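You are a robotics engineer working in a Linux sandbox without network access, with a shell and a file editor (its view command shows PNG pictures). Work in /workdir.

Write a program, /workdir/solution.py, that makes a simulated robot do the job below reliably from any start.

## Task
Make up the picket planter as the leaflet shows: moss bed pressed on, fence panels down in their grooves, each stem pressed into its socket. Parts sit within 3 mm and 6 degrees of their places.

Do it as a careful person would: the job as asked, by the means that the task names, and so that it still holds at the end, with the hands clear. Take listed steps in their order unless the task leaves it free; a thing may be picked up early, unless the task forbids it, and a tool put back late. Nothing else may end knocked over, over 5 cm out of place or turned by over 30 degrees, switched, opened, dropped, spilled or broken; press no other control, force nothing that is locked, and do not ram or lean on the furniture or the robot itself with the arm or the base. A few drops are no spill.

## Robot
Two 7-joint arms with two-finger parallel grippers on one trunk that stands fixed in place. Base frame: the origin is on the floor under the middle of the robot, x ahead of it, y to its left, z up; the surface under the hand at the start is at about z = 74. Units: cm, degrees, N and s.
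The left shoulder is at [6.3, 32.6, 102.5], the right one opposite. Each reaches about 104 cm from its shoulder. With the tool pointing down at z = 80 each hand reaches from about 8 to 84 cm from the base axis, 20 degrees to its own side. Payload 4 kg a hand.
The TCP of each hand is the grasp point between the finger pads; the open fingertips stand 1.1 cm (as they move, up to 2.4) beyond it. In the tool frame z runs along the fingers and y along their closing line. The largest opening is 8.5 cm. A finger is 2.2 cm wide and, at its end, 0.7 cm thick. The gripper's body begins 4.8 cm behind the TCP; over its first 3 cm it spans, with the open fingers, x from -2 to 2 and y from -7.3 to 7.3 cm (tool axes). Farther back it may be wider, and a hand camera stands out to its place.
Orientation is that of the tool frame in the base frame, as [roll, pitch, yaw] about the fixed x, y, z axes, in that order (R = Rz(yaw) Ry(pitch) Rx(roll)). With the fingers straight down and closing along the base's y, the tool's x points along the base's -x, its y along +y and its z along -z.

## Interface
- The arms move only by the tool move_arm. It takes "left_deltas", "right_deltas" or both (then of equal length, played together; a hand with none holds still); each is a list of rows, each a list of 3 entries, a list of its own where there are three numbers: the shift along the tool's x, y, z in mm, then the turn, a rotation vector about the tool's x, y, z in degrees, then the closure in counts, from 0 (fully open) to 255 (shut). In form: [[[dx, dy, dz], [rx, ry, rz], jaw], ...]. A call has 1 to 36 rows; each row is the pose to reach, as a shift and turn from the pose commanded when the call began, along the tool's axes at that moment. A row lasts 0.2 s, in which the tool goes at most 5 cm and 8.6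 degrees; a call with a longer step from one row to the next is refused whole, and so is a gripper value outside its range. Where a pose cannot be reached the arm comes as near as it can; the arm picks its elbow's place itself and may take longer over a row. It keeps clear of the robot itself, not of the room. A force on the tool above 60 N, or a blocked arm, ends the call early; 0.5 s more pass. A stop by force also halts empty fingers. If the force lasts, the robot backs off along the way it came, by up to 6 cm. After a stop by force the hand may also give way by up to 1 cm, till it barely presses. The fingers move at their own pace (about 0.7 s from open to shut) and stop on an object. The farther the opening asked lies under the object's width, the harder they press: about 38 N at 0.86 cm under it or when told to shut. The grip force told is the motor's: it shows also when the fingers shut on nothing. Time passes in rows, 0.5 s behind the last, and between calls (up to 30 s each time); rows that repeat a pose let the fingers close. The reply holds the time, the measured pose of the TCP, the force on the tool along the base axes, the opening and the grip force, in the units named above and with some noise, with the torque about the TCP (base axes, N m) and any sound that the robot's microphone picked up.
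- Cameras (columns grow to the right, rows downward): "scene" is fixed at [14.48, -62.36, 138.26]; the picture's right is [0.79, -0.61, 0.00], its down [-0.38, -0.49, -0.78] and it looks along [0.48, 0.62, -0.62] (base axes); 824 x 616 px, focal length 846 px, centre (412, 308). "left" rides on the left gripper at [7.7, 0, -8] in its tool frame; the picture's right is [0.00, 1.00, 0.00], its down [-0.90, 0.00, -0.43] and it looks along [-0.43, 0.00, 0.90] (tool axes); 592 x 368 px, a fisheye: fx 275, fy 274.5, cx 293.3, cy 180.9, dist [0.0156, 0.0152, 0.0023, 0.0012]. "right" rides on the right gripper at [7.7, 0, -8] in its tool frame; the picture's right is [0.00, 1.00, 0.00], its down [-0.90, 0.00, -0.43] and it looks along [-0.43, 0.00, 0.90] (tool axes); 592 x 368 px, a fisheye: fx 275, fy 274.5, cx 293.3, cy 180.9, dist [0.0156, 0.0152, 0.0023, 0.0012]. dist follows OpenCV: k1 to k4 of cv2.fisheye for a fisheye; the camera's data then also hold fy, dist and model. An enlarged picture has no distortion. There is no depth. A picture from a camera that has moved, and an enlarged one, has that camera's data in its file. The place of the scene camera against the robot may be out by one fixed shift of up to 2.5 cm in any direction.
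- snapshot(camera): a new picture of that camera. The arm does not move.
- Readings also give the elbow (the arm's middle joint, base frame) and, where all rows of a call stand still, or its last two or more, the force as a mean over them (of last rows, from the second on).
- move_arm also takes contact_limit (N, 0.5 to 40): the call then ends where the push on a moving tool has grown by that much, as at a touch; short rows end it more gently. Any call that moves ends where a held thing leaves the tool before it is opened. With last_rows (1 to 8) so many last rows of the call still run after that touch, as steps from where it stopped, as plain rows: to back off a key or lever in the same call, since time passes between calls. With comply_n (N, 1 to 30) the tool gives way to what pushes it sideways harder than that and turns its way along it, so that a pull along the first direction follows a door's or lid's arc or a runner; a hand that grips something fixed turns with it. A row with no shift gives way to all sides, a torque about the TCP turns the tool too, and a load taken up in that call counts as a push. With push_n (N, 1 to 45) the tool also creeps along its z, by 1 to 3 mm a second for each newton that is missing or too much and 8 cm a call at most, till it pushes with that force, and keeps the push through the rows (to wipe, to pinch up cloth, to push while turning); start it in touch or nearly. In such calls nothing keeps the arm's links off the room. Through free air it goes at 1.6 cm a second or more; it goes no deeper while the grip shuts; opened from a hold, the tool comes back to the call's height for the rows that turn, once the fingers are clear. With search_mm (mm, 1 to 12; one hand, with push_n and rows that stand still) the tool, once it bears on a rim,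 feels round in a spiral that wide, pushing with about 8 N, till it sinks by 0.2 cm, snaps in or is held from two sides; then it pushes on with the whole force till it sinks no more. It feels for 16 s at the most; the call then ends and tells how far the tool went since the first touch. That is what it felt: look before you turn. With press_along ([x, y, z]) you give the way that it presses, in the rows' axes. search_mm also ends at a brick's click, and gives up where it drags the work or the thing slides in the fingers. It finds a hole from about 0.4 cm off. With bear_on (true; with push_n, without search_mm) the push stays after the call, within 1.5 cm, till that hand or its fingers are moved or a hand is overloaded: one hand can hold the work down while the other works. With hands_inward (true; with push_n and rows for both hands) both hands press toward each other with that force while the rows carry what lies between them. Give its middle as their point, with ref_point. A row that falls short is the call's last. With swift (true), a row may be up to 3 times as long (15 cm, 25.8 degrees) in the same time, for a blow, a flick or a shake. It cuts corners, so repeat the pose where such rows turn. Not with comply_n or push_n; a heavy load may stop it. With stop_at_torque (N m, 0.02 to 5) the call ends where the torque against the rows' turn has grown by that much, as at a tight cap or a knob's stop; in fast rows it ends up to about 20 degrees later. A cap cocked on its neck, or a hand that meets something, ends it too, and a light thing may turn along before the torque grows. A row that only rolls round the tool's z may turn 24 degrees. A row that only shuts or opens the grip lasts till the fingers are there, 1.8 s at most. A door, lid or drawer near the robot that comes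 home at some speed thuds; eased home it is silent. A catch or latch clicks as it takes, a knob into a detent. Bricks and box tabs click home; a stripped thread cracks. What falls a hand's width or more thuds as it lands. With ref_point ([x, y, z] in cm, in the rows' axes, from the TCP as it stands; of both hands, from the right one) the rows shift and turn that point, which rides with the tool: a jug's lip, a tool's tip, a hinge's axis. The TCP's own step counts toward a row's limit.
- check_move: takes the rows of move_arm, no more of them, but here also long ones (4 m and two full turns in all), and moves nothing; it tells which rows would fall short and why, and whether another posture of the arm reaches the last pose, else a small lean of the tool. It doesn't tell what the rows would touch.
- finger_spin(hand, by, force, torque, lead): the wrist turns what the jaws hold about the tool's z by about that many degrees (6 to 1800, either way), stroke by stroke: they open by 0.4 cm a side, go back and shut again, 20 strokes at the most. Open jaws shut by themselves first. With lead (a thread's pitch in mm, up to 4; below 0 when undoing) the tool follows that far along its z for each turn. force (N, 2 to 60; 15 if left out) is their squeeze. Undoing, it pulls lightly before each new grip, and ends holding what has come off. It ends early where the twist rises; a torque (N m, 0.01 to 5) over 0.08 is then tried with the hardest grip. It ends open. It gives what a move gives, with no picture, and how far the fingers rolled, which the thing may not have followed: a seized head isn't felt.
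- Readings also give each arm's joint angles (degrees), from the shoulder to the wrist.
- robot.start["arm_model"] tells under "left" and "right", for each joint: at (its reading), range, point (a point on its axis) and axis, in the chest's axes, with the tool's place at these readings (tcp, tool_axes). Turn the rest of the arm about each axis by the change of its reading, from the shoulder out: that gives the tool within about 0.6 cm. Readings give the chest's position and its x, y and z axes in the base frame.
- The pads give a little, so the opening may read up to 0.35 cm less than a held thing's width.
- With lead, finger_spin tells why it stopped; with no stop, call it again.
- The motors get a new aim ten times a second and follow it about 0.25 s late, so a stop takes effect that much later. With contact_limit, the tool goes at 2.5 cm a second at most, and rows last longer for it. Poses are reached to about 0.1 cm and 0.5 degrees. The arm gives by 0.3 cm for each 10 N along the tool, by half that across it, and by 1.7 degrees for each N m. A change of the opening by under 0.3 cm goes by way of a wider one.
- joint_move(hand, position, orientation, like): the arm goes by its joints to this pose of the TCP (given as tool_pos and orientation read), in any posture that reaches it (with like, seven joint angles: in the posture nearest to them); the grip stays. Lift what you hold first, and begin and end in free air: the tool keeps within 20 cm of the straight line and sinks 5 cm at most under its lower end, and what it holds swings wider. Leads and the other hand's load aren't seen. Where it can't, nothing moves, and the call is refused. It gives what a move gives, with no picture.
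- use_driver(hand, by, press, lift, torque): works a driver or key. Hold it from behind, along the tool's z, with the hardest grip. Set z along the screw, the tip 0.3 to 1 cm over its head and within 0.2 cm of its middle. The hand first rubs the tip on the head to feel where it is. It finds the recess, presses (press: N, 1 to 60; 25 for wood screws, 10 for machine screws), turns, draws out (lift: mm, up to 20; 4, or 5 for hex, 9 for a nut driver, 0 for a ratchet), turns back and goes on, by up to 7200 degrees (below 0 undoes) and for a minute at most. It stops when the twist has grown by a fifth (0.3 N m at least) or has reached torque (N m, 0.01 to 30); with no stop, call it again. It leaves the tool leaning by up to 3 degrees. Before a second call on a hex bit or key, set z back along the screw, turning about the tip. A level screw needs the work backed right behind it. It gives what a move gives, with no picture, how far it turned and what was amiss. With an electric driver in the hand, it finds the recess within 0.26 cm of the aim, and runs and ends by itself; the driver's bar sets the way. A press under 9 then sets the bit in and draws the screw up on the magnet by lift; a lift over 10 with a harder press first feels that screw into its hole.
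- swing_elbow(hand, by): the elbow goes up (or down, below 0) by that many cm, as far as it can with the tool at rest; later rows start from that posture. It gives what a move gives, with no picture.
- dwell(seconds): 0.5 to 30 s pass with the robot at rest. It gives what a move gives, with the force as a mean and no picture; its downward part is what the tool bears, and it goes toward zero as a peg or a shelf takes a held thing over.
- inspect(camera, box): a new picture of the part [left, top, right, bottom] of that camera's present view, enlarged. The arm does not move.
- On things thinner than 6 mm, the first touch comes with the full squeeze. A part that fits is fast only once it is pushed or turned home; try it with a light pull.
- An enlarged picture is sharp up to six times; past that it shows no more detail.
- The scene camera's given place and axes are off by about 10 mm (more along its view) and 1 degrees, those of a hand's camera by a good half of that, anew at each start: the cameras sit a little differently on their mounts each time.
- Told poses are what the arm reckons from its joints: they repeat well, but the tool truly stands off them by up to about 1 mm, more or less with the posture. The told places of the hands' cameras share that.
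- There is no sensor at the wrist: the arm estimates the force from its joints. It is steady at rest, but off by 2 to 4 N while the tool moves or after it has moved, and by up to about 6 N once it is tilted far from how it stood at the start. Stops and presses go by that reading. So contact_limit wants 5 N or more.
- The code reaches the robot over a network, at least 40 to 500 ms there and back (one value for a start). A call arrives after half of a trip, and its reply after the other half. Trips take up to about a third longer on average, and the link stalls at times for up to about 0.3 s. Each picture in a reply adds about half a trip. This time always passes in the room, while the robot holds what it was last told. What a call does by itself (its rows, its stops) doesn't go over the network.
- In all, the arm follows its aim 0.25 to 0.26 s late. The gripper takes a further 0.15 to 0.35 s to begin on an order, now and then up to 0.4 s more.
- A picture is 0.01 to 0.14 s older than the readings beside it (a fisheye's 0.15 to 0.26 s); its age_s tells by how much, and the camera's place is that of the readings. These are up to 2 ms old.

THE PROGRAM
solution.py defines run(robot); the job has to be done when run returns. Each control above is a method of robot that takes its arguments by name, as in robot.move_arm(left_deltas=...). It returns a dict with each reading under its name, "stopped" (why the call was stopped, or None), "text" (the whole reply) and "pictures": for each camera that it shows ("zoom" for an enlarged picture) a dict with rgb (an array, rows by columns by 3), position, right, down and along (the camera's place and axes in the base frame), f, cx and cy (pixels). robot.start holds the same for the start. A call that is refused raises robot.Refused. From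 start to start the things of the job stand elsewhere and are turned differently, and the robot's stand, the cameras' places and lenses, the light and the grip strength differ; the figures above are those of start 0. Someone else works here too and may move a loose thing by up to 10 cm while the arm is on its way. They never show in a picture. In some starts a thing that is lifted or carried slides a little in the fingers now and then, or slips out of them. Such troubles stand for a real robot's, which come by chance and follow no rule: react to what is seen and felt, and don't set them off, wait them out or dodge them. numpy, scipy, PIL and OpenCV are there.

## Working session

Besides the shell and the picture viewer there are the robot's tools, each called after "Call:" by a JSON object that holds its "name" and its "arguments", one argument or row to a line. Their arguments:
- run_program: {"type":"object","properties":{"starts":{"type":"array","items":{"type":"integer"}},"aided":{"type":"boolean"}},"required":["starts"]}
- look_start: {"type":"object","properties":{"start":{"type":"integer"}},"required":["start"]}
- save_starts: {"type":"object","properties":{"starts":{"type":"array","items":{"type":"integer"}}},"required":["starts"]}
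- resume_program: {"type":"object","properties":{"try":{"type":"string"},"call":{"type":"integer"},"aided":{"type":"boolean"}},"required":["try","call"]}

Start 0 reads:
time_s: 0.0
left_tool_pos: [48.2, 25.21, 102.9]
left_orientation: [180.0, 0.1, -179.9]
left_contact_force: [0.0, 0.0, 0.0]
left_torque: [0.0, 0.0, 0.0]
left_gripper_width: 8.5
left_finger_force: 0.1
left_joint angles: [141.5, -47.2, 85.2, 90.2, 47.1, 93.3, 125.0]
left_elbow: [30.49, 51.09, 131.49]
right_tool_pos: [41.0, -20.95, 111.18]
right_orientation: [179.9, 0.1, -179.9]
right_contact_force: [0.0, 0.0, 0.0]
right_torque: [0.0, 0.0, 0.0]
right_gripper_width: 8.5
right_finger_force: 0.0
right_joint angles: [-33.5, 20.2, -73.8, 84.6, 19.3, 89.4, 140.6]
right_elbow: [17.11, -41.49, 142.22]
chest position: [0.02, 0.01, 102.47]
chest axes: [[1.0, 0.0004, 0.0], [-0.0004, 1.0, 0.0], [0.0, 0.0, 1.0]]
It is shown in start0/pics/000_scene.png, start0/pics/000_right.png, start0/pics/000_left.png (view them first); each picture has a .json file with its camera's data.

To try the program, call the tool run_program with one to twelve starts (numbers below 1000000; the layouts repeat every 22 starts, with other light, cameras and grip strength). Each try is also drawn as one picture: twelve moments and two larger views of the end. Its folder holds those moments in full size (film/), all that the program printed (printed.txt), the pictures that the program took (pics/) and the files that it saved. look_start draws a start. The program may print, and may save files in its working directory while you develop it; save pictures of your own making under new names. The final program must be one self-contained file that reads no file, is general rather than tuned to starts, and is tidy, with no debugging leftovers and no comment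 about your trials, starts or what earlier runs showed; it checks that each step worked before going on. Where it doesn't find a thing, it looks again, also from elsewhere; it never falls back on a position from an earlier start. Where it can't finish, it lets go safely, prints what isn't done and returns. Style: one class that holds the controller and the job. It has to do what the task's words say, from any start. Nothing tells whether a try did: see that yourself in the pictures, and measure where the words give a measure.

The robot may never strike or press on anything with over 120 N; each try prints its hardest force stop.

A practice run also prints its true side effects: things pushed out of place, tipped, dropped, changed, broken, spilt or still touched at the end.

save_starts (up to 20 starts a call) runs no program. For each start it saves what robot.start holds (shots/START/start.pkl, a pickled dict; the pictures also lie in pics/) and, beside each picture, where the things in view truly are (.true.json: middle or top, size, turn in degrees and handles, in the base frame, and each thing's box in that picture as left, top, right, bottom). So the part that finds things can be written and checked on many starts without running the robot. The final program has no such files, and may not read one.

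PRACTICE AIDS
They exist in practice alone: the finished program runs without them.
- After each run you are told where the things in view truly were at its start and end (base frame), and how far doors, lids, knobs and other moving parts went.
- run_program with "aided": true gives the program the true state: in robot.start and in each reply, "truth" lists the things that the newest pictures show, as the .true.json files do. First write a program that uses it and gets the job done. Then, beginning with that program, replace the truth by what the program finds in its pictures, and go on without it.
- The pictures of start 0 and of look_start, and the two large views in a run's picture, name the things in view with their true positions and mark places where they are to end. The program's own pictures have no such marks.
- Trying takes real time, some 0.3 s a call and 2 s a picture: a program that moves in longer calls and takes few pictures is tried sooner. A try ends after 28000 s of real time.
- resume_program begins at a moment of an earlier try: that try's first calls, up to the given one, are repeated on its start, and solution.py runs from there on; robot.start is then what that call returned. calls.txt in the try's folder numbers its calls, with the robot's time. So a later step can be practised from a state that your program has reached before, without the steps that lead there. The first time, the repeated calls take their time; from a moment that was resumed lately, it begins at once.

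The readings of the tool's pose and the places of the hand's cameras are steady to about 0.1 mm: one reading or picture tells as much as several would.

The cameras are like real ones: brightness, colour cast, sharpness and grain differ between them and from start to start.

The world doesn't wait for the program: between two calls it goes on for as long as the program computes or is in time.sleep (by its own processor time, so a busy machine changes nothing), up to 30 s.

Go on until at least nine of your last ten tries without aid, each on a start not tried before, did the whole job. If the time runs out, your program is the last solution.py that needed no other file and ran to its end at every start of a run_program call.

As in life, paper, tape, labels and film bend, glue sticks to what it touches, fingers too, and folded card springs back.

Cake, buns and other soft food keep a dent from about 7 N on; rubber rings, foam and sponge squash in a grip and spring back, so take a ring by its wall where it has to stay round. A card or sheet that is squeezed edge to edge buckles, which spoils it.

```bash
cd /workdir; ls -laR . | head -50; cat start0/pics/*.json; nproc; free -g; python3 -c "import cv2, scipy, numpy; print(cv2.__version__, scipy.__version__, numpy.__version__)"
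```

```text
.:
total 16
drwxr-xr-x  4 agent agent 4096 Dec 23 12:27 .
drwxr-xr-x 22 root  root  4096 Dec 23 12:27 ..
drwxr-xr-x  2 agent agent 4096 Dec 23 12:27 pics
drwxr-xr-x  3 agent agent 4096 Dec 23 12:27 start0

./pics:
total 8
drwxr-xr-x 2 agent agent 4096 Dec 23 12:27 .
drwxr-xr-x 4 agent agent 4096 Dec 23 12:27 ..

./start0:
total 12
drwxr-xr-x 3 agent agent 4096 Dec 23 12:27 .
drwxr-xr-x 4 agent agent 4096 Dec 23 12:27 ..
drwxr-xr-x 2 agent agent 4096 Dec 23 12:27 pics

./start0/pics:
total 1420
drwxr-xr-x 2 agent agent   4096 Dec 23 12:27 .
drwxr-xr-x 3 agent agent   4096 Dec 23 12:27 ..
-rw-r--r-- 1 agent agent    269 Jan  1  1970 000_left.json
-rw-r--r-- 1 agent agent 319470 Jan  1  1970 000_left.png
-rw-r--r-- 1 agent agent    269 Jan  1  1970 000_right.json
-rw-r--r-- 1 agent agent 312981 Jan  1  1970 000_right.png
-rw-r--r-- 1 agent agent    197 Jan  1  1970 000_scene.json
-rw-r--r-- 1 agent agent 797304 Jan  1  1970 000_scene.png
{"position": [40.45, 25.17, 110.87], "right": [-0.0022, 1.0, -0.0007], "down": [0.9022, 0.0023, 0.4314], "along": [0.4314, 0.0003, -0.9022], "f": 275.0, "cx": 293.3, "cy": 180.9, "fy": 274.5, "dist": [0.0156, 0.0152, 0.0023, 0.0012], "model": "fisheye", "age_s": 0.211}{"position": [33.26, -21.04, 119.24], "right": [-0.0031, 1.0, 0.0022], "down": [0.9019, 0.0018, 0.4319], "along": [0.4319, 0.0033, -0.9019], "f": 275.0, "cx": 293.3, "cy": 180.9, "fy": 274.5, "dist": [0.0156, 0.0152, 0.0023, 0.0012], "model": "fisheye", "age_s": 0.218}{"position": [14.48, -62.36, 138.26], "right": [0.7913, -0.6114, 0.0], "down": [-0.3791, -0.4907, -0.7846], "along": [0.4797, 0.6208, -0.6201], "f": 846.2, "cx": 412.0, "cy": 308.0, "age_s": 0.095}2
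               total        used        free      shared  buff/cache   available
Mem:               3           0           3           0           0           3
Swap:              0           0           0
4.12.0 1.16.1 2.3.5
```

View /workdir/start0/pics/000_scene.png

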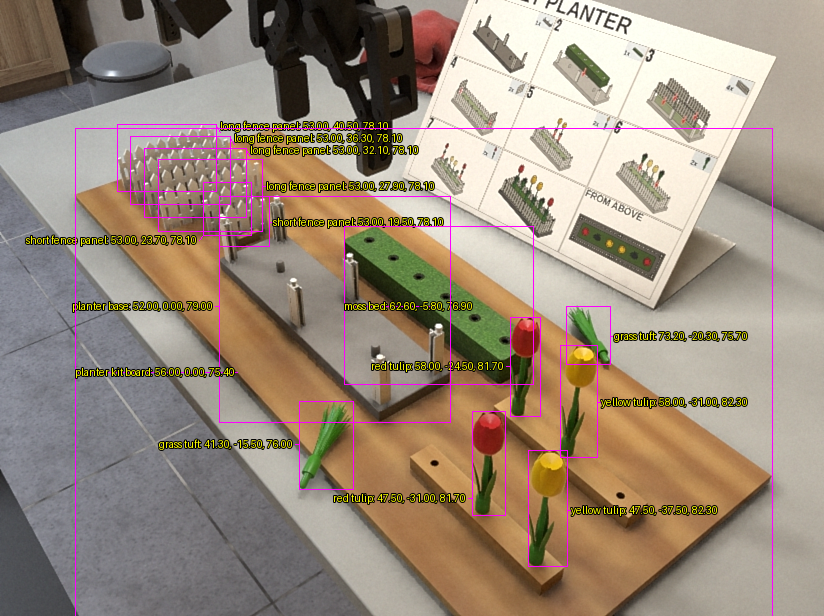

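View /workdir/start0/pics/000_right.png

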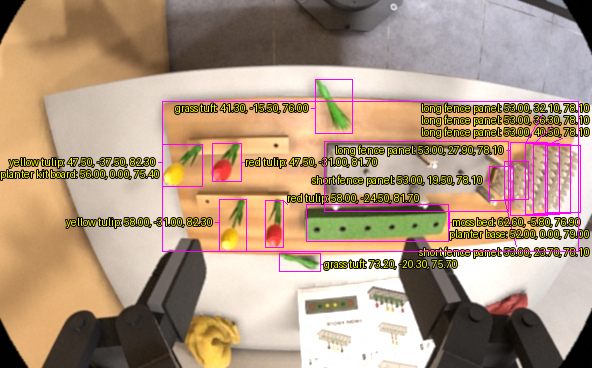

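View /workdir/start0/pics/000_left.png

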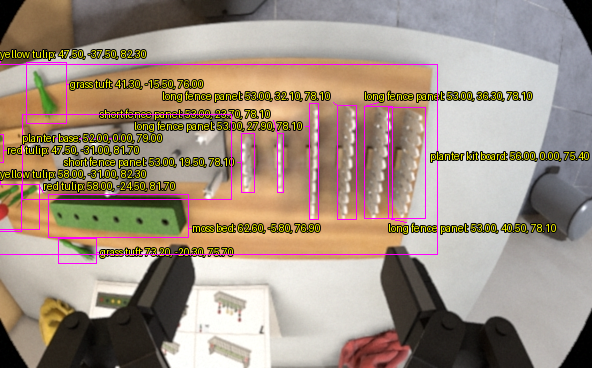

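Call:
{"name": "save_starts", "arguments": {
  "starts": [0,1,2,3,4,5,6,7,8,9,10,11,12,13,14,15,16,17,18,19]
}}

```text
shots/0: start.pkl, pics/000_scene.true.json, pics/000_right.true.json, pics/000_left.true.json
shots/1: start.pkl, pics/000_scene.true.json, pics/000_right.true.json, pics/000_left.true.json
shots/2: start.pkl, pics/000_scene.true.json, pics/000_right.true.json, pics/000_left.true.json
shots/3: start.pkl, pics/000_scene.true.json, pics/000_right.true.json, pics/000_left.true.json
shots/4: start.pkl, pics/000_scene.true.json, pics/000_right.true.json, pics/000_left.true.json
shots/5: start.pkl, pics/000_scene.true.json, pics/000_right.true.json, pics/000_left.true.json
shots/6: start.pkl, pics/000_scene.true.json, pics/000_right.true.json, pics/000_left.true.json
shots/7: start.pkl, pics/000_scene.true.json, pics/000_right.true.json, pics/000_left.true.json
shots/8: start.pkl, pics/000_scene.true.json, pics/000_right.true.json, pics/000_left.true.json
shots/9: start.pkl, pics/000_scene.true.json, pics/000_right.true.json, pics/000_left.true.json
shots/10: start.pkl, pics/000_scene.true.json, pics/000_right.true.json, pics/000_left.true.json
shots/11: start.pkl, pics/000_scene.true.json, pics/000_right.true.json, pics/000_left.true.json
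shots/12: start.pkl, pics/000_scene.true.json, pics/000_right.true.json, pics/000_left.true.json
shots/13: start.pkl, pics/000_scene.true.json, pics/000_right.true.json, pics/000_left.true.json
shots/14: start.pkl, pics/000_scene.true.json, pics/000_right.true.json, pics/000_left.true.json
shots/15: start.pkl, pics/000_scene.true.json, pics/000_right.true.json, pics/000_left.true.json
shots/16: start.pkl, pics/000_scene.true.json, pics/000_right.true.json, pics/000_left.true.json
shots/17: start.pkl, pics/000_scene.true.json, pics/000_right.true.json, pics/000_left.true.json
shots/18: start.pkl, pics/000_scene.true.json, pics/000_right.true.json, pics/000_left.true.json
shots/19: start.pkl, pics/000_scene.true.json, pics/000_right.true.json, pics/000_left.true.json
```

Call:
{"name": "save_starts", "arguments": {
  "starts": [20,21,22,23,24,25]
}}

```text
shots/20: start.pkl, pics/000_scene.true.json, pics/000_right.true.json, pics/000_left.true.json
shots/21: start.pkl, pics/000_scene.true.json, pics/000_right.true.json, pics/000_left.true.json
shots/22: start.pkl, pics/000_scene.true.json, pics/000_right.true.json, pics/000_left.true.json
shots/23: start.pkl, pics/000_scene.true.json, pics/000_right.true.json, pics/000_left.true.json
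shots/24: start.pkl, pics/000_scene.true.json, pics/000_right.true.json, pics/000_left.true.json
shots/25: start.pkl, pics/000_scene.true.json, pics/000_right.true.json, pics/000_left.true.json
```

```bash
cd /workdir; ls shots/0 shots/0/pics; cat shots/0/pics/000_scene.true.json; python3 -c "
import pickle
s=pickle.load(open('shots/0/start.pkl','rb'))
for k,v in s.items():
    if k!='pictures': print(k,':',v)
print({k:{kk:(vv if kk!='rgb' else vv.shape) for kk,vv in v.items()} for k,v in s['pictures'].items()})
"
mkdir -p v; python3 -c "
from PIL import Image
for j in range(3):
    W=Image.new('RGB',(618*3,462*3))
    for i in range(9):
        n=j*9+i
        if n>25: break
        W.paste(Image.open(f'shots/{n}/pics/000_scene.png').resize((618,462)),((i%3)*618,(i//3)*462))
    W.save(f'v/m{j}.png')
"
```

```text
shots/0:
pics
start.pkl

shots/0/pics:
000_left.json
000_left.png
000_left.true.json
000_right.json
000_right.png
000_right.true.json
000_scene.json
000_scene.png
000_scene.true.json
{"time_s": 0.0, "things": [{"name": "long fence panel", "centre": [53.0, 40.5, 78.1], "size": [14.3, 0.3, 5.8], "yaw": 0.0, "tilt": 0, "foot_top_z": [75.2, 81.0], "box": [117, 124, 216, 191]}, {"name": "long fence panel", "centre": [53.0, 36.3, 78.1], "size": [14.3, 0.3, 5.8], "yaw": 0.0, "tilt": 0, "foot_top_z": [75.2, 81.0], "box": [130, 136, 230, 204]}, {"name": "long fence panel", "centre": [53.0, 32.1, 78.1], "size": [14.3, 0.3, 5.8], "yaw": 0.0, "tilt": 0, "foot_top_z": [75.2, 81.0], "box": [144, 148, 246, 217]}, {"name": "long fence panel", "centre": [53.0, 27.9, 78.1], "size": [14.3, 0.3, 5.8], "yaw": 0.0, "tilt": 0, "foot_top_z": [75.2, 81.0], "box": [158, 159, 262, 231]}, {"name": "short fence panel", "centre": [53.0, 23.7, 78.1], "size": [6.3, 0.3, 5.8], "yaw": 0.0, "tilt":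 0, "foot_top_z": [75.2, 81.0], "box": [203, 182, 251, 235]}, {"name": "short fence panel", "centre": [53.0, 19.5, 78.1], "size": [6.3, 0.3, 5.8], "yaw": 0.0, "tilt": 0, "foot_top_z": [75.2, 81.0], "box": [219, 196, 269, 246]}, {"name": "moss bed", "centre": [62.6, -5.8, 76.9], "size": [27.6, 5.0, 3.4], "yaw": -89.0, "tilt": 0, "foot_top_z": [75.2, 78.6], "box": [344, 226, 533, 384]}, {"name": "red tulip", "centre": [58.0, -24.5, 81.7], "size": [2.7, 2.5, 12.6], "yaw": -90.0, "tilt": 0, "foot_top_z": [75.4, 88.0], "box": [510, 317, 540, 416]}, {"name": "grass tuft", "centre": [73.2, -20.3, 75.7], "size": [3.1, 2.9, 9.9], "yaw": 143.0, "tilt": 94, "foot_top_z": [73.4, 77.9], "box": [566, 306, 610, 364]}, {"name": "yellow tulip", "centre": [58.0, -31.0, 82.3], "size": [2.7, 2.5, 13.8], "yaw": -90.0, "tilt": 0, "foot_top_z": [75.4, 89.2], "box": [560, 345, 597, 457]}, {"name": "yellow tulip", "centre": [47.5, -37.5, 82.3], "size": [2.7, 2.5, 13.8], "yaw": -90.0, "tilt": 0, "foot_top_z": [75.4, 89.2], "box": [528, 450, 567, 566]}, {"name": "grass tuft", "centre": [41.3, -15.5, 76.0], "size": [3.1, 2.9, 9.9], "yaw": 121.0, "tilt": 79, "foot_top_z": [73.6, 78.4], "box": [299, 401, 353, 489]}, {"name": "red tulip", "centre": [47.5, -31.0, 81.7], "size": [2.7, 2.5, 12.6], "yaw": -90.0, "tilt": 0, "foot_top_z": [75.4, 88.0], "box": [472, 411, 505, 515]}, {"name": "planter base", "centre": [52.0, 0.0, 79.0], "size": [32.4, 9.2, 7.6], "yaw": -90.0, "tilt": 0, "foot_top_z": [75.2, 82.7], "box": [219, 196, 450, 422]}, {"name": "planter kit board", "centre": [56.0, 0.0, 75.4], "size": [88.0, 32.0, 2.8], "yaw": -90.0, "tilt": 0, "foot_top_z": [74.0, 76.8], "box": [75, 128, 772, 616]}]}stopped : None
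text : time_s: 0.0
left_tool_pos: [48.2, 25.21, 102.9]
left_orientation: [180.0, 0.1, -179.9]
left_contact_force: [0.0, 0.0, 0.0]
left_torque: [0.0, 0.0, 0.0]
left_gripper_width: 8.5
left_finger_force: 0.1
left_joint angles: [141.5, -47.2, 85.2, 90.2, 47.1, 93.3, 125.0]
left_elbow: [30.49, 51.09, 131.49]
right_tool_pos: [41.0, -20.95, 111.18]
right_orientation: [179.9, 0.1, -179.9]
right_contact_force: [0.0, 0.0, 0.0]
right_torque: [0.0, 0.0, 0.0]
right_gripper_width: 8.5
right_finger_force: 0.0
right_joint angles: [-33.5, 20.2, -73.8, 84.6, 19.3, 89.4, 140.6]
right_elbow: [17.11, -41.49, 142.22]
chest position: [0.02, 0.01, 102.47]
chest axes: [[1.0, 0.0004, 0.0], [-0.0004, 1.0, 0.0], [0.0, 0.0, 1.0]]
time_s : 0.0
left_tool_pos : [48.2, 25.21, 102.9]
left_orientation : [180.0, 0.1, -179.9]
left_contact_force : [0.0, 0.0, 0.0]
left_torque : [0.0, 0.0, 0.0]
left_gripper_width : 8.5
left_finger_force : 0.1
left_joint angles : [141.5, -47.2, 85.2, 90.2, 47.1, 93.3, 125.0]
left_elbow : [30.49, 51.09, 131.49]
right_tool_pos : [41.0, -20.95, 111.18]
right_orientation : [179.9, 0.1, -179.9]
right_contact_force : [0.0, 0.0, 0.0]
right_torque : [0.0, 0.0, 0.0]
right_gripper_width : 8.5
right_finger_force : 0.0
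right_joint angles : [-33.5, 20.2, -73.8, 84.6, 19.3, 89.4, 140.6]
right_elbow : [17.11, -41.49, 142.22]
chest position : [0.02, 0.01, 102.47]
chest axes : [[1.0, 0.0004, 0.0], [-0.0004, 1.0, 0.0], [0.0, 0.0, 1.0]]
arm_model : {'left': {'at': [141.47, -47.23, 85.18, 90.19, 47.15, 93.35, 125.03], 'range': [[-175.0, 175.0], [-126.0, 126.0], [-175.0, 175.0], [2.0, 145.0], [-175.0, 175.0], [-117.0, 117.0], [-175.0, 175.0]], 'point': [[6.0, 33.0, -12.84], [6.34, 32.58, 0.0], [18.81, 41.7, 14.29], [30.53, 51.1, 29.04], [42.12, 33.85, 30.74], [48.19, 25.19, 31.37], [48.19, 25.17, 14.62]], 'axis': [[0.0, 0.0, -1.0], [0.6229, -0.7823, 0.0], [0.5743, 0.4573, 0.679], [0.5816, 0.3558, -0.7315], [0.5742, -0.8166, 0.0593], [0.818, 0.5752, 0.0005], [0.0009, -0.0005, -1.0]], 'slides': [False, False, False, False, False, False, False], 'tcp': [48.2, 25.16, 0.42], 'tool_axes': [[-1.0, -0.0014, -0.0009], [-0.0014, 1.0, -0.0005], [0.0009, -0.0005, -1.0]]}, 'right': {'at': [-33.5, 20.19, -73.84, 84.64, 19.3, 89.39, 140.59], 'range': [[-175.0, 175.0], [-126.0, 126.0], [-175.0, 175.0], [2.0, 145.0], [-175.0, 175.0], [-117.0, 117.0], [-175.0, 175.0]], 'point': [[6.0, -33.0, -12.84], [5.7, -33.45, 0.0], [11.41, -37.99, 19.74], [17.08, -41.53, 39.7], [32.78, -27.81, 39.75], [40.94, -21.05, 39.66], [40.95, -21.0, 22.92]], 'axis': [[0.0, 0.0, 1.0], [0.5519, 0.8339, 0.0], [-0.2879, 0.1905, -0.9385], [-0.5982, 0.7296, 0.3316], [-0.7715, -0.6362, 0.008], [-0.6362, 0.7715, 0.0011], [-0.0013, -0.0025, 1.0]], 'slides': [False, False, False, False, False, False, False], 'tcp': [40.97, -20.96, 8.71], 'tool_axes': [[-1.0, -0.0018, -0.0013], [-0.0018, 1.0, 0.0025], [0.0013, 0.0025, -1.0]]}}
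{'scene': {'position': array([ 14.48, -62.36, 138.26]), 'right': array([ 0.7913, -0.6114,  0.    ]), 'down': array([-0.3791, -0.4907, -0.7846]), 'along': array([ 0.4797,  0.6208, -0.6201]), 'f': 846.2, 'cx': 412.0, 'cy': 308.0, 'age_s': 0.095, 'rgb': (616, 824, 3)}, 'right': {'position': array([ 33.26, -21.04, 119.24]), 'right': array([-0.0031,  1.    ,  0.0022]), 'down': array([0.9019, 0.0018, 0.4319]), 'along': array([ 0.4319,  0.0033, -0.9019]), 'f': 275.0, 'cx': 293.3, 'cy': 180.9, 'fy': 274.5, 'dist': array([0.0156, 0.0152, 0.0023, 0.0012]), 'model': 'fisheye', 'age_s': 0.218, 'rgb': (368, 592, 3)}, 'left': {'position': array([ 40.45,  25.17, 110.87]), 'right': array([-2.2e-03,  1.0e+00, -7.0e-04]), 'down': array([0.9022, 0.0023, 0.4314]), 'along': array([ 4.314e-01,  3.000e-04, -9.022e-01]), 'f': 275.0, 'cx': 293.3, 'cy': 180.9, 'fy': 274.5, 'dist': array([0.0156, 0.0152, 0.0023, 0.0012]), 'model': 'fisheye', 'age_s': 0.211, 'rgb': (368, 592, 3)}}
```

View /workdir/v/m0.png

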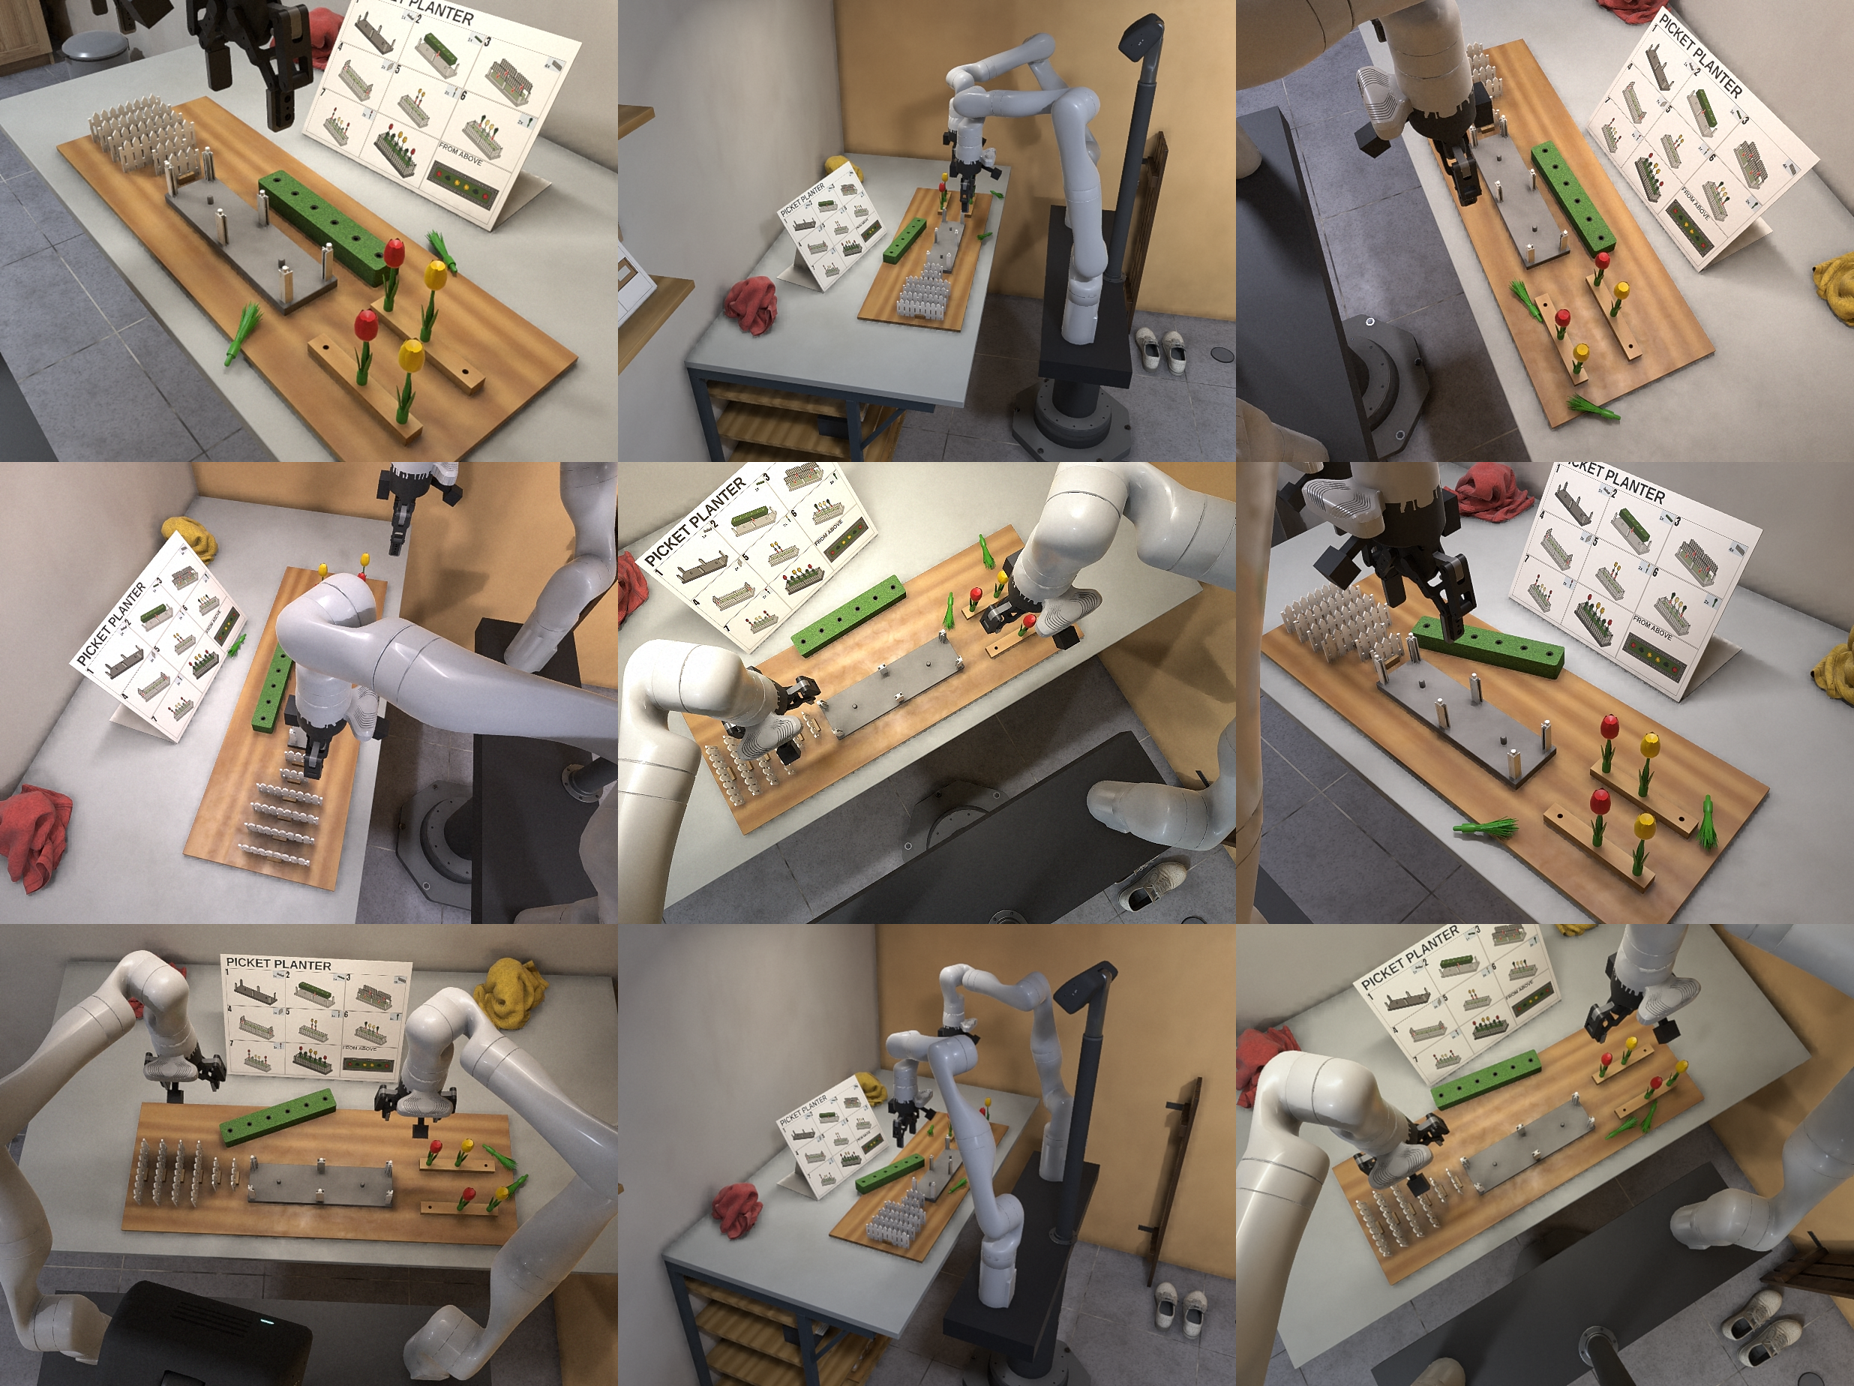

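```bash
cd /workdir; cat > tab.py <<'E'
import json,pickle,numpy as np
for n in range(26):
    T={}
    for c in ('scene','left','right'):
        for t in json.load(open(f'shots/{n}/pics/000_{c}.true.json'))['things']:
            T[(t['name'],tuple(t['centre']))]=t
    s=pickle.load(open(f'shots/{n}/start.pkl','rb'))
    b=[t for t in T.values() if t['name']=='planter base'][0]
    a=np.radians(b['yaw']+90); R=np.array([[np.cos(a),np.sin(a)],[-np.sin(a),np.cos(a)]])
    print(n,'base',b['centre'],b['yaw'],b['size'],'L',s['left_tool_pos'],'R',s['right_tool_pos'],s['right_orientation'],'chest',s['chest position'], 'f',s['pictures']['left']['f'],s['pictures']['right']['f'],s['pictures']['left']['rgb'].shape)
    o=''
    for t in sorted(T.values(),key=lambda t:t['name']):
        if t['name']=='planter base':continue
        p=R@(np.array(t['centre'][:2])-b['centre'][:2])
        if t['name'] in('grass tuft','moss bed'): o+=f" {t['name'][:4]}({p[0]:.1f},{p[1]:.1f},{t['centre'][2]-b['centre'][2]:.1f},y{t['yaw']-b['yaw']-90:.0f},t{t['tilt']})"
        elif n<4 or 'tulip' in t['name']: o+=f" {t['name'][:3]}({p[0]:.1f},{p[1]:.1f})"
    print('    ',o)
E
python3 tab.py
```

```text
0 base [52.0, 0.0, 79.0] -90.0 [32.4, 9.2, 7.6] L [48.2, 25.21, 102.9] R [41.0, -20.95, 111.18] [179.9, 0.1, -179.9] chest [0.02, 0.01, 102.47] f 275.0 275.0 (368, 592, 3)
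      gras(21.2,-20.3,-3.3,y143,t94) gras(-10.7,-15.5,-3.0,y121,t79) lon(1.0,40.5) lon(1.0,36.3) lon(1.0,32.1) lon(1.0,27.9) moss(10.6,-5.8,-2.1,y-89,t0) pla(4.0,0.0) red(6.0,-24.5) red(-4.5,-31.0) sho(1.0,23.7) sho(1.0,19.5) yel(6.0,-31.0) yel(-4.5,-37.5)
1 base [52.0, -5.0, 79.0] -90.0 [32.4, 9.2, 7.6] L [41.92, 18.89, 107.59] R [50.62, -19.77, 100.56] [180.0, 0.0, -180.0] chest [0.0, 0.01, 102.48] f 275.0 275.0 (368, 592, 3)
      gras(-12.7,-9.2,-3.0,y151,t79) gras(-13.6,-44.3,-3.9,y61,t83) lon(1.0,40.5) lon(1.0,36.3) lon(1.0,32.1) lon(1.0,27.9) moss(14.7,0.5,-2.1,y-102,t0) pla(4.0,0.0) red(6.0,-24.5) red(-4.5,-31.0) sho(1.0,23.7) sho(1.0,19.5) yel(6.0,-31.0) yel(-4.5,-37.5)
2 base [57.0, 0.0, 79.0] -90.0 [32.4, 9.2, 7.6] L [42.01, 18.7, 110.3] R [43.52, -14.86, 110.54] [-180.0, 0.0, -179.9] chest [-0.01, 0.01, 102.48] f 275.0 275.0 (368, 592, 3)
      gras(-7.2,-21.9,-2.7,y-169,t83) gras(-4.7,-44.0,-3.0,y-130,t79) lon(1.0,40.5) lon(1.0,36.3) lon(1.0,32.1) lon(1.0,27.9) moss(9.9,-5.3,-2.1,y93,t0) pla(4.0,0.0) red(6.0,-24.5) red(-4.5,-31.0) sho(1.0,23.7) sho(1.0,19.5) yel(6.0,-31.0) yel(-4.5,-37.5)
3 base [57.0, -10.0, 79.0] -90.0 [32.4, 9.2, 7.6] L [52.17, 15.26, 101.12] R [45.77, -29.38, 109.91] [180.0, 0.1, 179.9] chest [-0.01, -0.0, 102.49] f 275.0 275.0 (368, 592, 3)
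      gras(-5.2,-20.1,-2.7,y-87,t83) gras(25.7,-10.3,-3.9,y122,t83) lon(1.0,40.5) lon(1.0,36.3) lon(1.0,32.1) lon(1.0,27.9) moss(11.5,0.0,-2.1,y-90,t0) pla(4.0,0.0) red(6.0,-24.5) red(-4.5,-31.0) sho(1.0,23.7) sho(1.0,19.5) yel(6.0,-31.0) yel(-4.5,-37.5)
4 base [52.0, -5.0, 79.0] -90.0 [32.4, 9.2, 7.6] L [52.71, 13.19, 100.77] R [46.42, -28.27, 106.04] [180.0, 0.0, -180.0] chest [0.0, -0.01, 102.48] f 275.0 275.0 (368, 592, 3)
      gras(16.4,-34.7,-2.7,y-106,t83) gras(8.3,-19.9,-2.7,y-125,t83) moss(18.7,0.4,-2.1,y92,t0) red(6.0,-24.5) red(-4.5,-31.0) yel(6.0,-31.0) yel(-4.5,-37.5)
5 base [52.0, -10.0, 79.0] -90.0 [32.4, 9.2, 7.6] L [53.48, 9.72, 100.5] R [41.01, -20.83, 109.43] [179.9, 0.1, -180.0] chest [-0.01, -0.0, 102.48] f 275.0 275.0 (368, 592, 3)
      gras(-12.1,-17.7,-3.0,y36,t79) gras(8.3,-40.4,-2.7,y-60,t83) moss(14.0,8.1,-2.1,y-68,t0) red(6.0,-24.5) red(-4.5,-31.0) yel(6.0,-31.0) yel(-4.5,-37.5)
6 base [42.0, -10.0, 79.0] -90.0 [32.4, 9.2, 7.6] L [52.05, 15.82, 103.06] R [47.22, -26.93, 102.56] [180.0, 0.1, -179.9] chest [-0.0, 0.0, 102.47] f 275.0 275.0 (368, 592, 3)
      gras(8.4,-41.0,-2.7,y-42,t83) gras(1.5,-43.8,-3.0,y-137,t79) moss(16.2,10.5,-2.1,y-67,t0) red(6.0,-24.5) red(-4.5,-31.0) yel(6.0,-31.0) yel(-4.5,-37.5)
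7 base [42.0, -15.0, 79.0] -90.0 [32.4, 9.2, 7.6] L [45.7, 4.92, 100.88] R [46.7, -36.87, 108.93] [-180.0, 0.0, 180.0] chest [-0.01, 0.0, 102.48] f 275.0 275.0 (368, 592, 3)
      gras(15.0,-26.9,-2.7,y-165,t83) gras(-8.6,5.0,-2.7,y-20,t83) moss(15.7,8.0,-2.1,y64,t0) red(6.0,-24.5) red(-4.5,-31.0) yel(6.0,-31.0) yel(-4.5,-37.5)
8 base [42.0, -10.0, 79.0] -90.0 [32.4, 9.2, 7.6] L [44.85, 10.11, 104.43] R [44.4, -31.37, 111.11] [180.0, 0.0, -180.0] chest [0.01, -0.0, 102.47] f 275.0 275.0 (368, 592, 3)
      gras(-8.0,-21.7,-2.7,y1,t83) gras(-9.2,-28.8,-2.7,y-146,t83) moss(19.5,0.6,-2.1,y82,t0) red(6.0,-24.5) red(-4.5,-31.0) yel(6.0,-31.0) yel(-4.5,-37.5)
9 base [57.0, -10.0, 79.0] -90.0 [32.4, 9.2, 7.6] L [44.56, 11.19, 110.78] R [41.06, -20.81, 109.76] [-180.0, 0.1, 180.0] chest [-0.01, -0.01, 102.49] f 275.0 275.0 (368, 592, 3)
      gras(-2.3,-20.3,-2.7,y109,t83) gras(14.2,-28.3,-2.7,y-40,t83) moss(16.2,8.3,-2.1,y-77,t0) red(6.0,-24.5) red(-4.5,-31.0) yel(6.0,-31.0) yel(-4.5,-37.5)
10 base [47.0, 5.0, 79.0] -90.0 [32.4, 9.2, 7.6] L [45.05, 30.43, 105.06] R [53.8, -7.56, 100.45] [-180.0, 0.0, 180.0] chest [-0.0, -0.0, 102.49] f 275.0 275.0 (368, 592, 3)
      gras(15.4,-36.9,-2.7,y150,t83) gras(-9.9,-0.5,-2.7,y155,t83) moss(12.7,26.7,-2.1,y92,t0) red(6.0,-24.5) red(-4.5,-31.0) yel(6.0,-31.0) yel(-4.5,-37.5)
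11 base [47.0, 5.0, 79.0] -90.0 [32.4, 9.2, 7.6] L [46.24, 28.62, 109.81] R [43.58, -14.66, 105.2] [-180.0, 0.0, 180.0] chest [-0.0, 0.0, 102.47] f 275.0 275.0 (368, 592, 3)
      gras(21.1,-22.9,-3.3,y-117,t93) gras(10.5,-35.5,-2.7,y-159,t83) moss(16.5,9.1,-2.1,y-84,t0) red(6.0,-24.5) red(-4.5,-31.0) yel(6.0,-31.0) yel(-4.5,-37.5)
12 base [57.0, -10.0, 79.0] -90.0 [32.4, 9.2, 7.6] L [44.75, 10.57, 107.14] R [40.95, -20.83, 108.46] [179.9, 0.1, -179.8] chest [0.01, -0.0, 102.48] f 275.0 275.0 (368, 592, 3)
      gras(-6.8,-20.8,-2.7,y-59,t83) gras(-8.9,-8.5,-2.7,y146,t83) moss(15.4,-2.7,-2.1,y-108,t0) red(6.0,-24.5) red(-4.5,-31.0) yel(6.0,-31.0) yel(-4.5,-37.5)
13 base [42.0, -10.0, 79.0] -90.0 [32.4, 9.2, 7.6] L [45.23, 8.32, 107.79] R [41.76, -34.86, 110.68] [180.0, 0.1, 180.0] chest [0.01, 0.0, 102.49] f 275.0 275.0 (368, 592, 3)
      gras(-10.6,-29.0,-2.9,y50,t81) gras(13.1,-4.7,-2.7,y93,t83) moss(-10.9,-1.0,-2.1,y-94,t0) red(6.0,-24.5) red(-4.5,-31.0) yel(6.0,-31.0) yel(-4.5,-37.5)
14 base [62.0, -5.0, 79.0] -90.0 [32.4, 9.2, 7.6] L [43.03, 16.24, 106.12] R [49.09, -23.4, 105.14] [180.0, 0.1, -180.0] chest [-0.0, 0.02, 102.49] f 275.0 275.0 (368, 592, 3)
      gras(25.1,-13.8,-3.9,y119,t83) gras(-8.9,-1.1,-2.7,y-157,t83) moss(11.5,0.0,-2.1,y-90,t0) red(6.0,-24.5) red(-4.5,-31.0) yel(6.0,-31.0) yel(-4.5,-37.5)
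15 base [47.0, -10.0, 79.0] -90.0 [32.4, 9.2, 7.6] L [43.6, 14.65, 106.28] R [41.08, -20.67, 107.84] [-180.0, 0.1, 180.0] chest [0.01, -0.01, 102.49] f 275.0 275.0 (368, 592, 3)
      gras(15.3,-18.3,-2.7,y-99,t83) gras(-11.4,-30.0,-3.0,y111,t79) moss(14.8,12.6,-2.1,y-92,t0) red(6.0,-24.5) red(-4.5,-31.0) yel(6.0,-31.0) yel(-4.5,-37.5)
16 base [42.0, -15.0, 79.0] -90.0 [32.4, 9.2, 7.6] L [37.61, 0.89, 109.57] R [51.78, -35.36, 100.98] [-180.0, 0.1, -180.0] chest [-0.0, -0.0, 102.49] f 275.0 275.0 (368, 592, 3)
      gras(14.3,-34.6,-2.7,y-11,t83) gras(-12.5,-38.2,-3.1,y-63,t96) moss(-9.5,11.5,-2.1,y89,t0) red(6.0,-24.5) red(-4.5,-31.0) yel(6.0,-31.0) yel(-4.5,-37.5)
17 base [62.0, 0.0, 79.0] -90.0 [32.4, 9.2, 7.6] L [48.68, 24.1, 106.03] R [44.33, -12.34, 107.17] [180.0, 0.0, -179.9] chest [-0.01, 0.01, 102.48] f 275.0 275.0 (368, 592, 3)
      gras(9.6,-46.0,-3.9,y122,t83) gras(22.9,-14.2,-3.5,y-143,t91) moss(15.8,17.5,-2.1,y-95,t0) red(6.0,-24.5) red(-4.5,-31.0) yel(6.0,-31.0) yel(-4.5,-37.5)
18 base [57.0, -10.0, 79.0] -90.0 [32.4, 9.2, 7.6] L [43.8, 14.01, 107.1] R [48.42, -24.7, 104.0] [179.9, 0.0, -180.0] chest [-0.02, 0.01, 102.49] f 275.0 275.0 (368, 592, 3)
      gras(2.9,-45.2,-3.3,y142,t94) gras(-12.4,-41.4,-3.0,y70,t79) moss(13.9,-6.0,-2.1,y73,t0) red(6.0,-24.5) red(-4.5,-31.0) yel(6.0,-31.0) yel(-4.5,-37.5)
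19 base [52.0, 0.0, 79.0] -90.0 [32.4, 9.2, 7.6] L [43.24, 15.63, 107.4] R [44.02, -13.48, 106.65] [180.0, 0.0, 180.0] chest [-0.01, -0.0, 102.49] f 275.0 275.0 (368, 592, 3)
      gras(-11.0,-14.2,-2.7,y-10,t83) gras(23.2,-15.5,-3.9,y-34,t83) moss(12.8,5.7,-2.1,y108,t0) red(6.0,-24.5) red(-4.5,-31.0) yel(6.0,-31.0) yel(-4.5,-37.5)
20 base [47.0, -10.0, 79.0] -90.0 [32.4, 9.2, 7.6] L [53.74, 7.95, 100.86] R [49.23, -39.39, 101.04] [180.0, 0.0, -179.9] chest [0.0, 0.01, 102.47] f 275.0 275.0 (368, 592, 3)
      gras(10.2,-44.5,-3.0,y164,t79) gras(-11.8,-26.2,-3.0,y28,t79) moss(15.5,-20.0,-2.1,y74,t0) red(6.0,-24.5) red(-4.5,-31.0) yel(6.0,-31.0) yel(-4.5,-37.5)
21 base [52.0, 0.0, 79.0] -90.0 [32.4, 9.2, 7.6] L [50.53, 19.94, 105.39] R [51.06, -18.56, 102.14] [-180.0, 0.0, 180.0] chest [0.0, -0.01, 102.49] f 275.0 275.0 (368, 592, 3)
      gras(19.7,-18.9,-2.7,y75,t107) gras(-9.5,-28.8,-2.7,y-158,t83) moss(14.3,3.7,-2.1,y-74,t0) red(6.0,-24.5) red(-4.5,-31.0) yel(6.0,-31.0) yel(-4.5,-37.5)
22 base [52.0, 0.0, 79.0] -90.0 [32.4, 9.2, 7.6] L [40.97, 20.84, 111.05] R [43.03, -16.23, 106.58] [-180.0, 0.0, -180.0] chest [-0.02, 0.02, 102.48] f 275.0 275.0 (368, 592, 3)
      gras(21.2,-20.3,-3.3,y143,t94) gras(-10.7,-15.5,-3.0,y121,t79) moss(10.6,-5.8,-2.1,y-89,t0) red(6.0,-24.5) red(-4.5,-31.0) yel(6.0,-31.0) yel(-4.5,-37.5)
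23 base [52.0, -5.0, 79.0] -90.0 [32.4, 9.2, 7.6] L [52.15, 15.22, 103.04] R [39.25, -24.06, 110.81] [179.9, 0.2, -180.0] chest [-0.0, 0.01, 102.49] f 275.0 275.0 (368, 592, 3)
      gras(-12.7,-9.2,-3.0,y151,t79) gras(-13.6,-44.3,-3.9,y61,t83) moss(14.7,0.5,-2.1,y-102,t0) red(6.0,-24.5) red(-4.5,-31.0) yel(6.0,-31.0) yel(-4.5,-37.5)
24 base [57.0, 0.0, 79.0] -90.0 [32.4, 9.2, 7.6] L [42.96, 16.38, 110.36] R [43.26, -15.57, 107.88] [180.0, 0.0, -179.9] chest [-0.01, 0.0, 102.5] f 275.0 275.0 (368, 592, 3)
      gras(-7.2,-21.9,-2.7,y-169,t83) gras(-4.7,-44.0,-3.0,y-130,t79) moss(9.9,-5.3,-2.1,y93,t0) red(6.0,-24.5) red(-4.5,-31.0) yel(6.0,-31.0) yel(-4.5,-37.5)
25 base [57.0, -10.0, 79.0] -90.0 [32.4, 9.2, 7.6] L [45.13, 8.81, 103.78] R [53.3, -33.14, 101.14] [-180.0, 0.1, 180.0] chest [-0.01, -0.0, 102.46] f 275.0 275.0 (368, 592, 3)
      gras(-5.2,-20.1,-2.7,y-87,t83) gras(25.7,-10.3,-3.9,y122,t83) moss(11.5,0.0,-2.1,y-90,t0) red(6.0,-24.5) red(-4.5,-31.0) yel(6.0,-31.0) yel(-4.5,-37.5)
```

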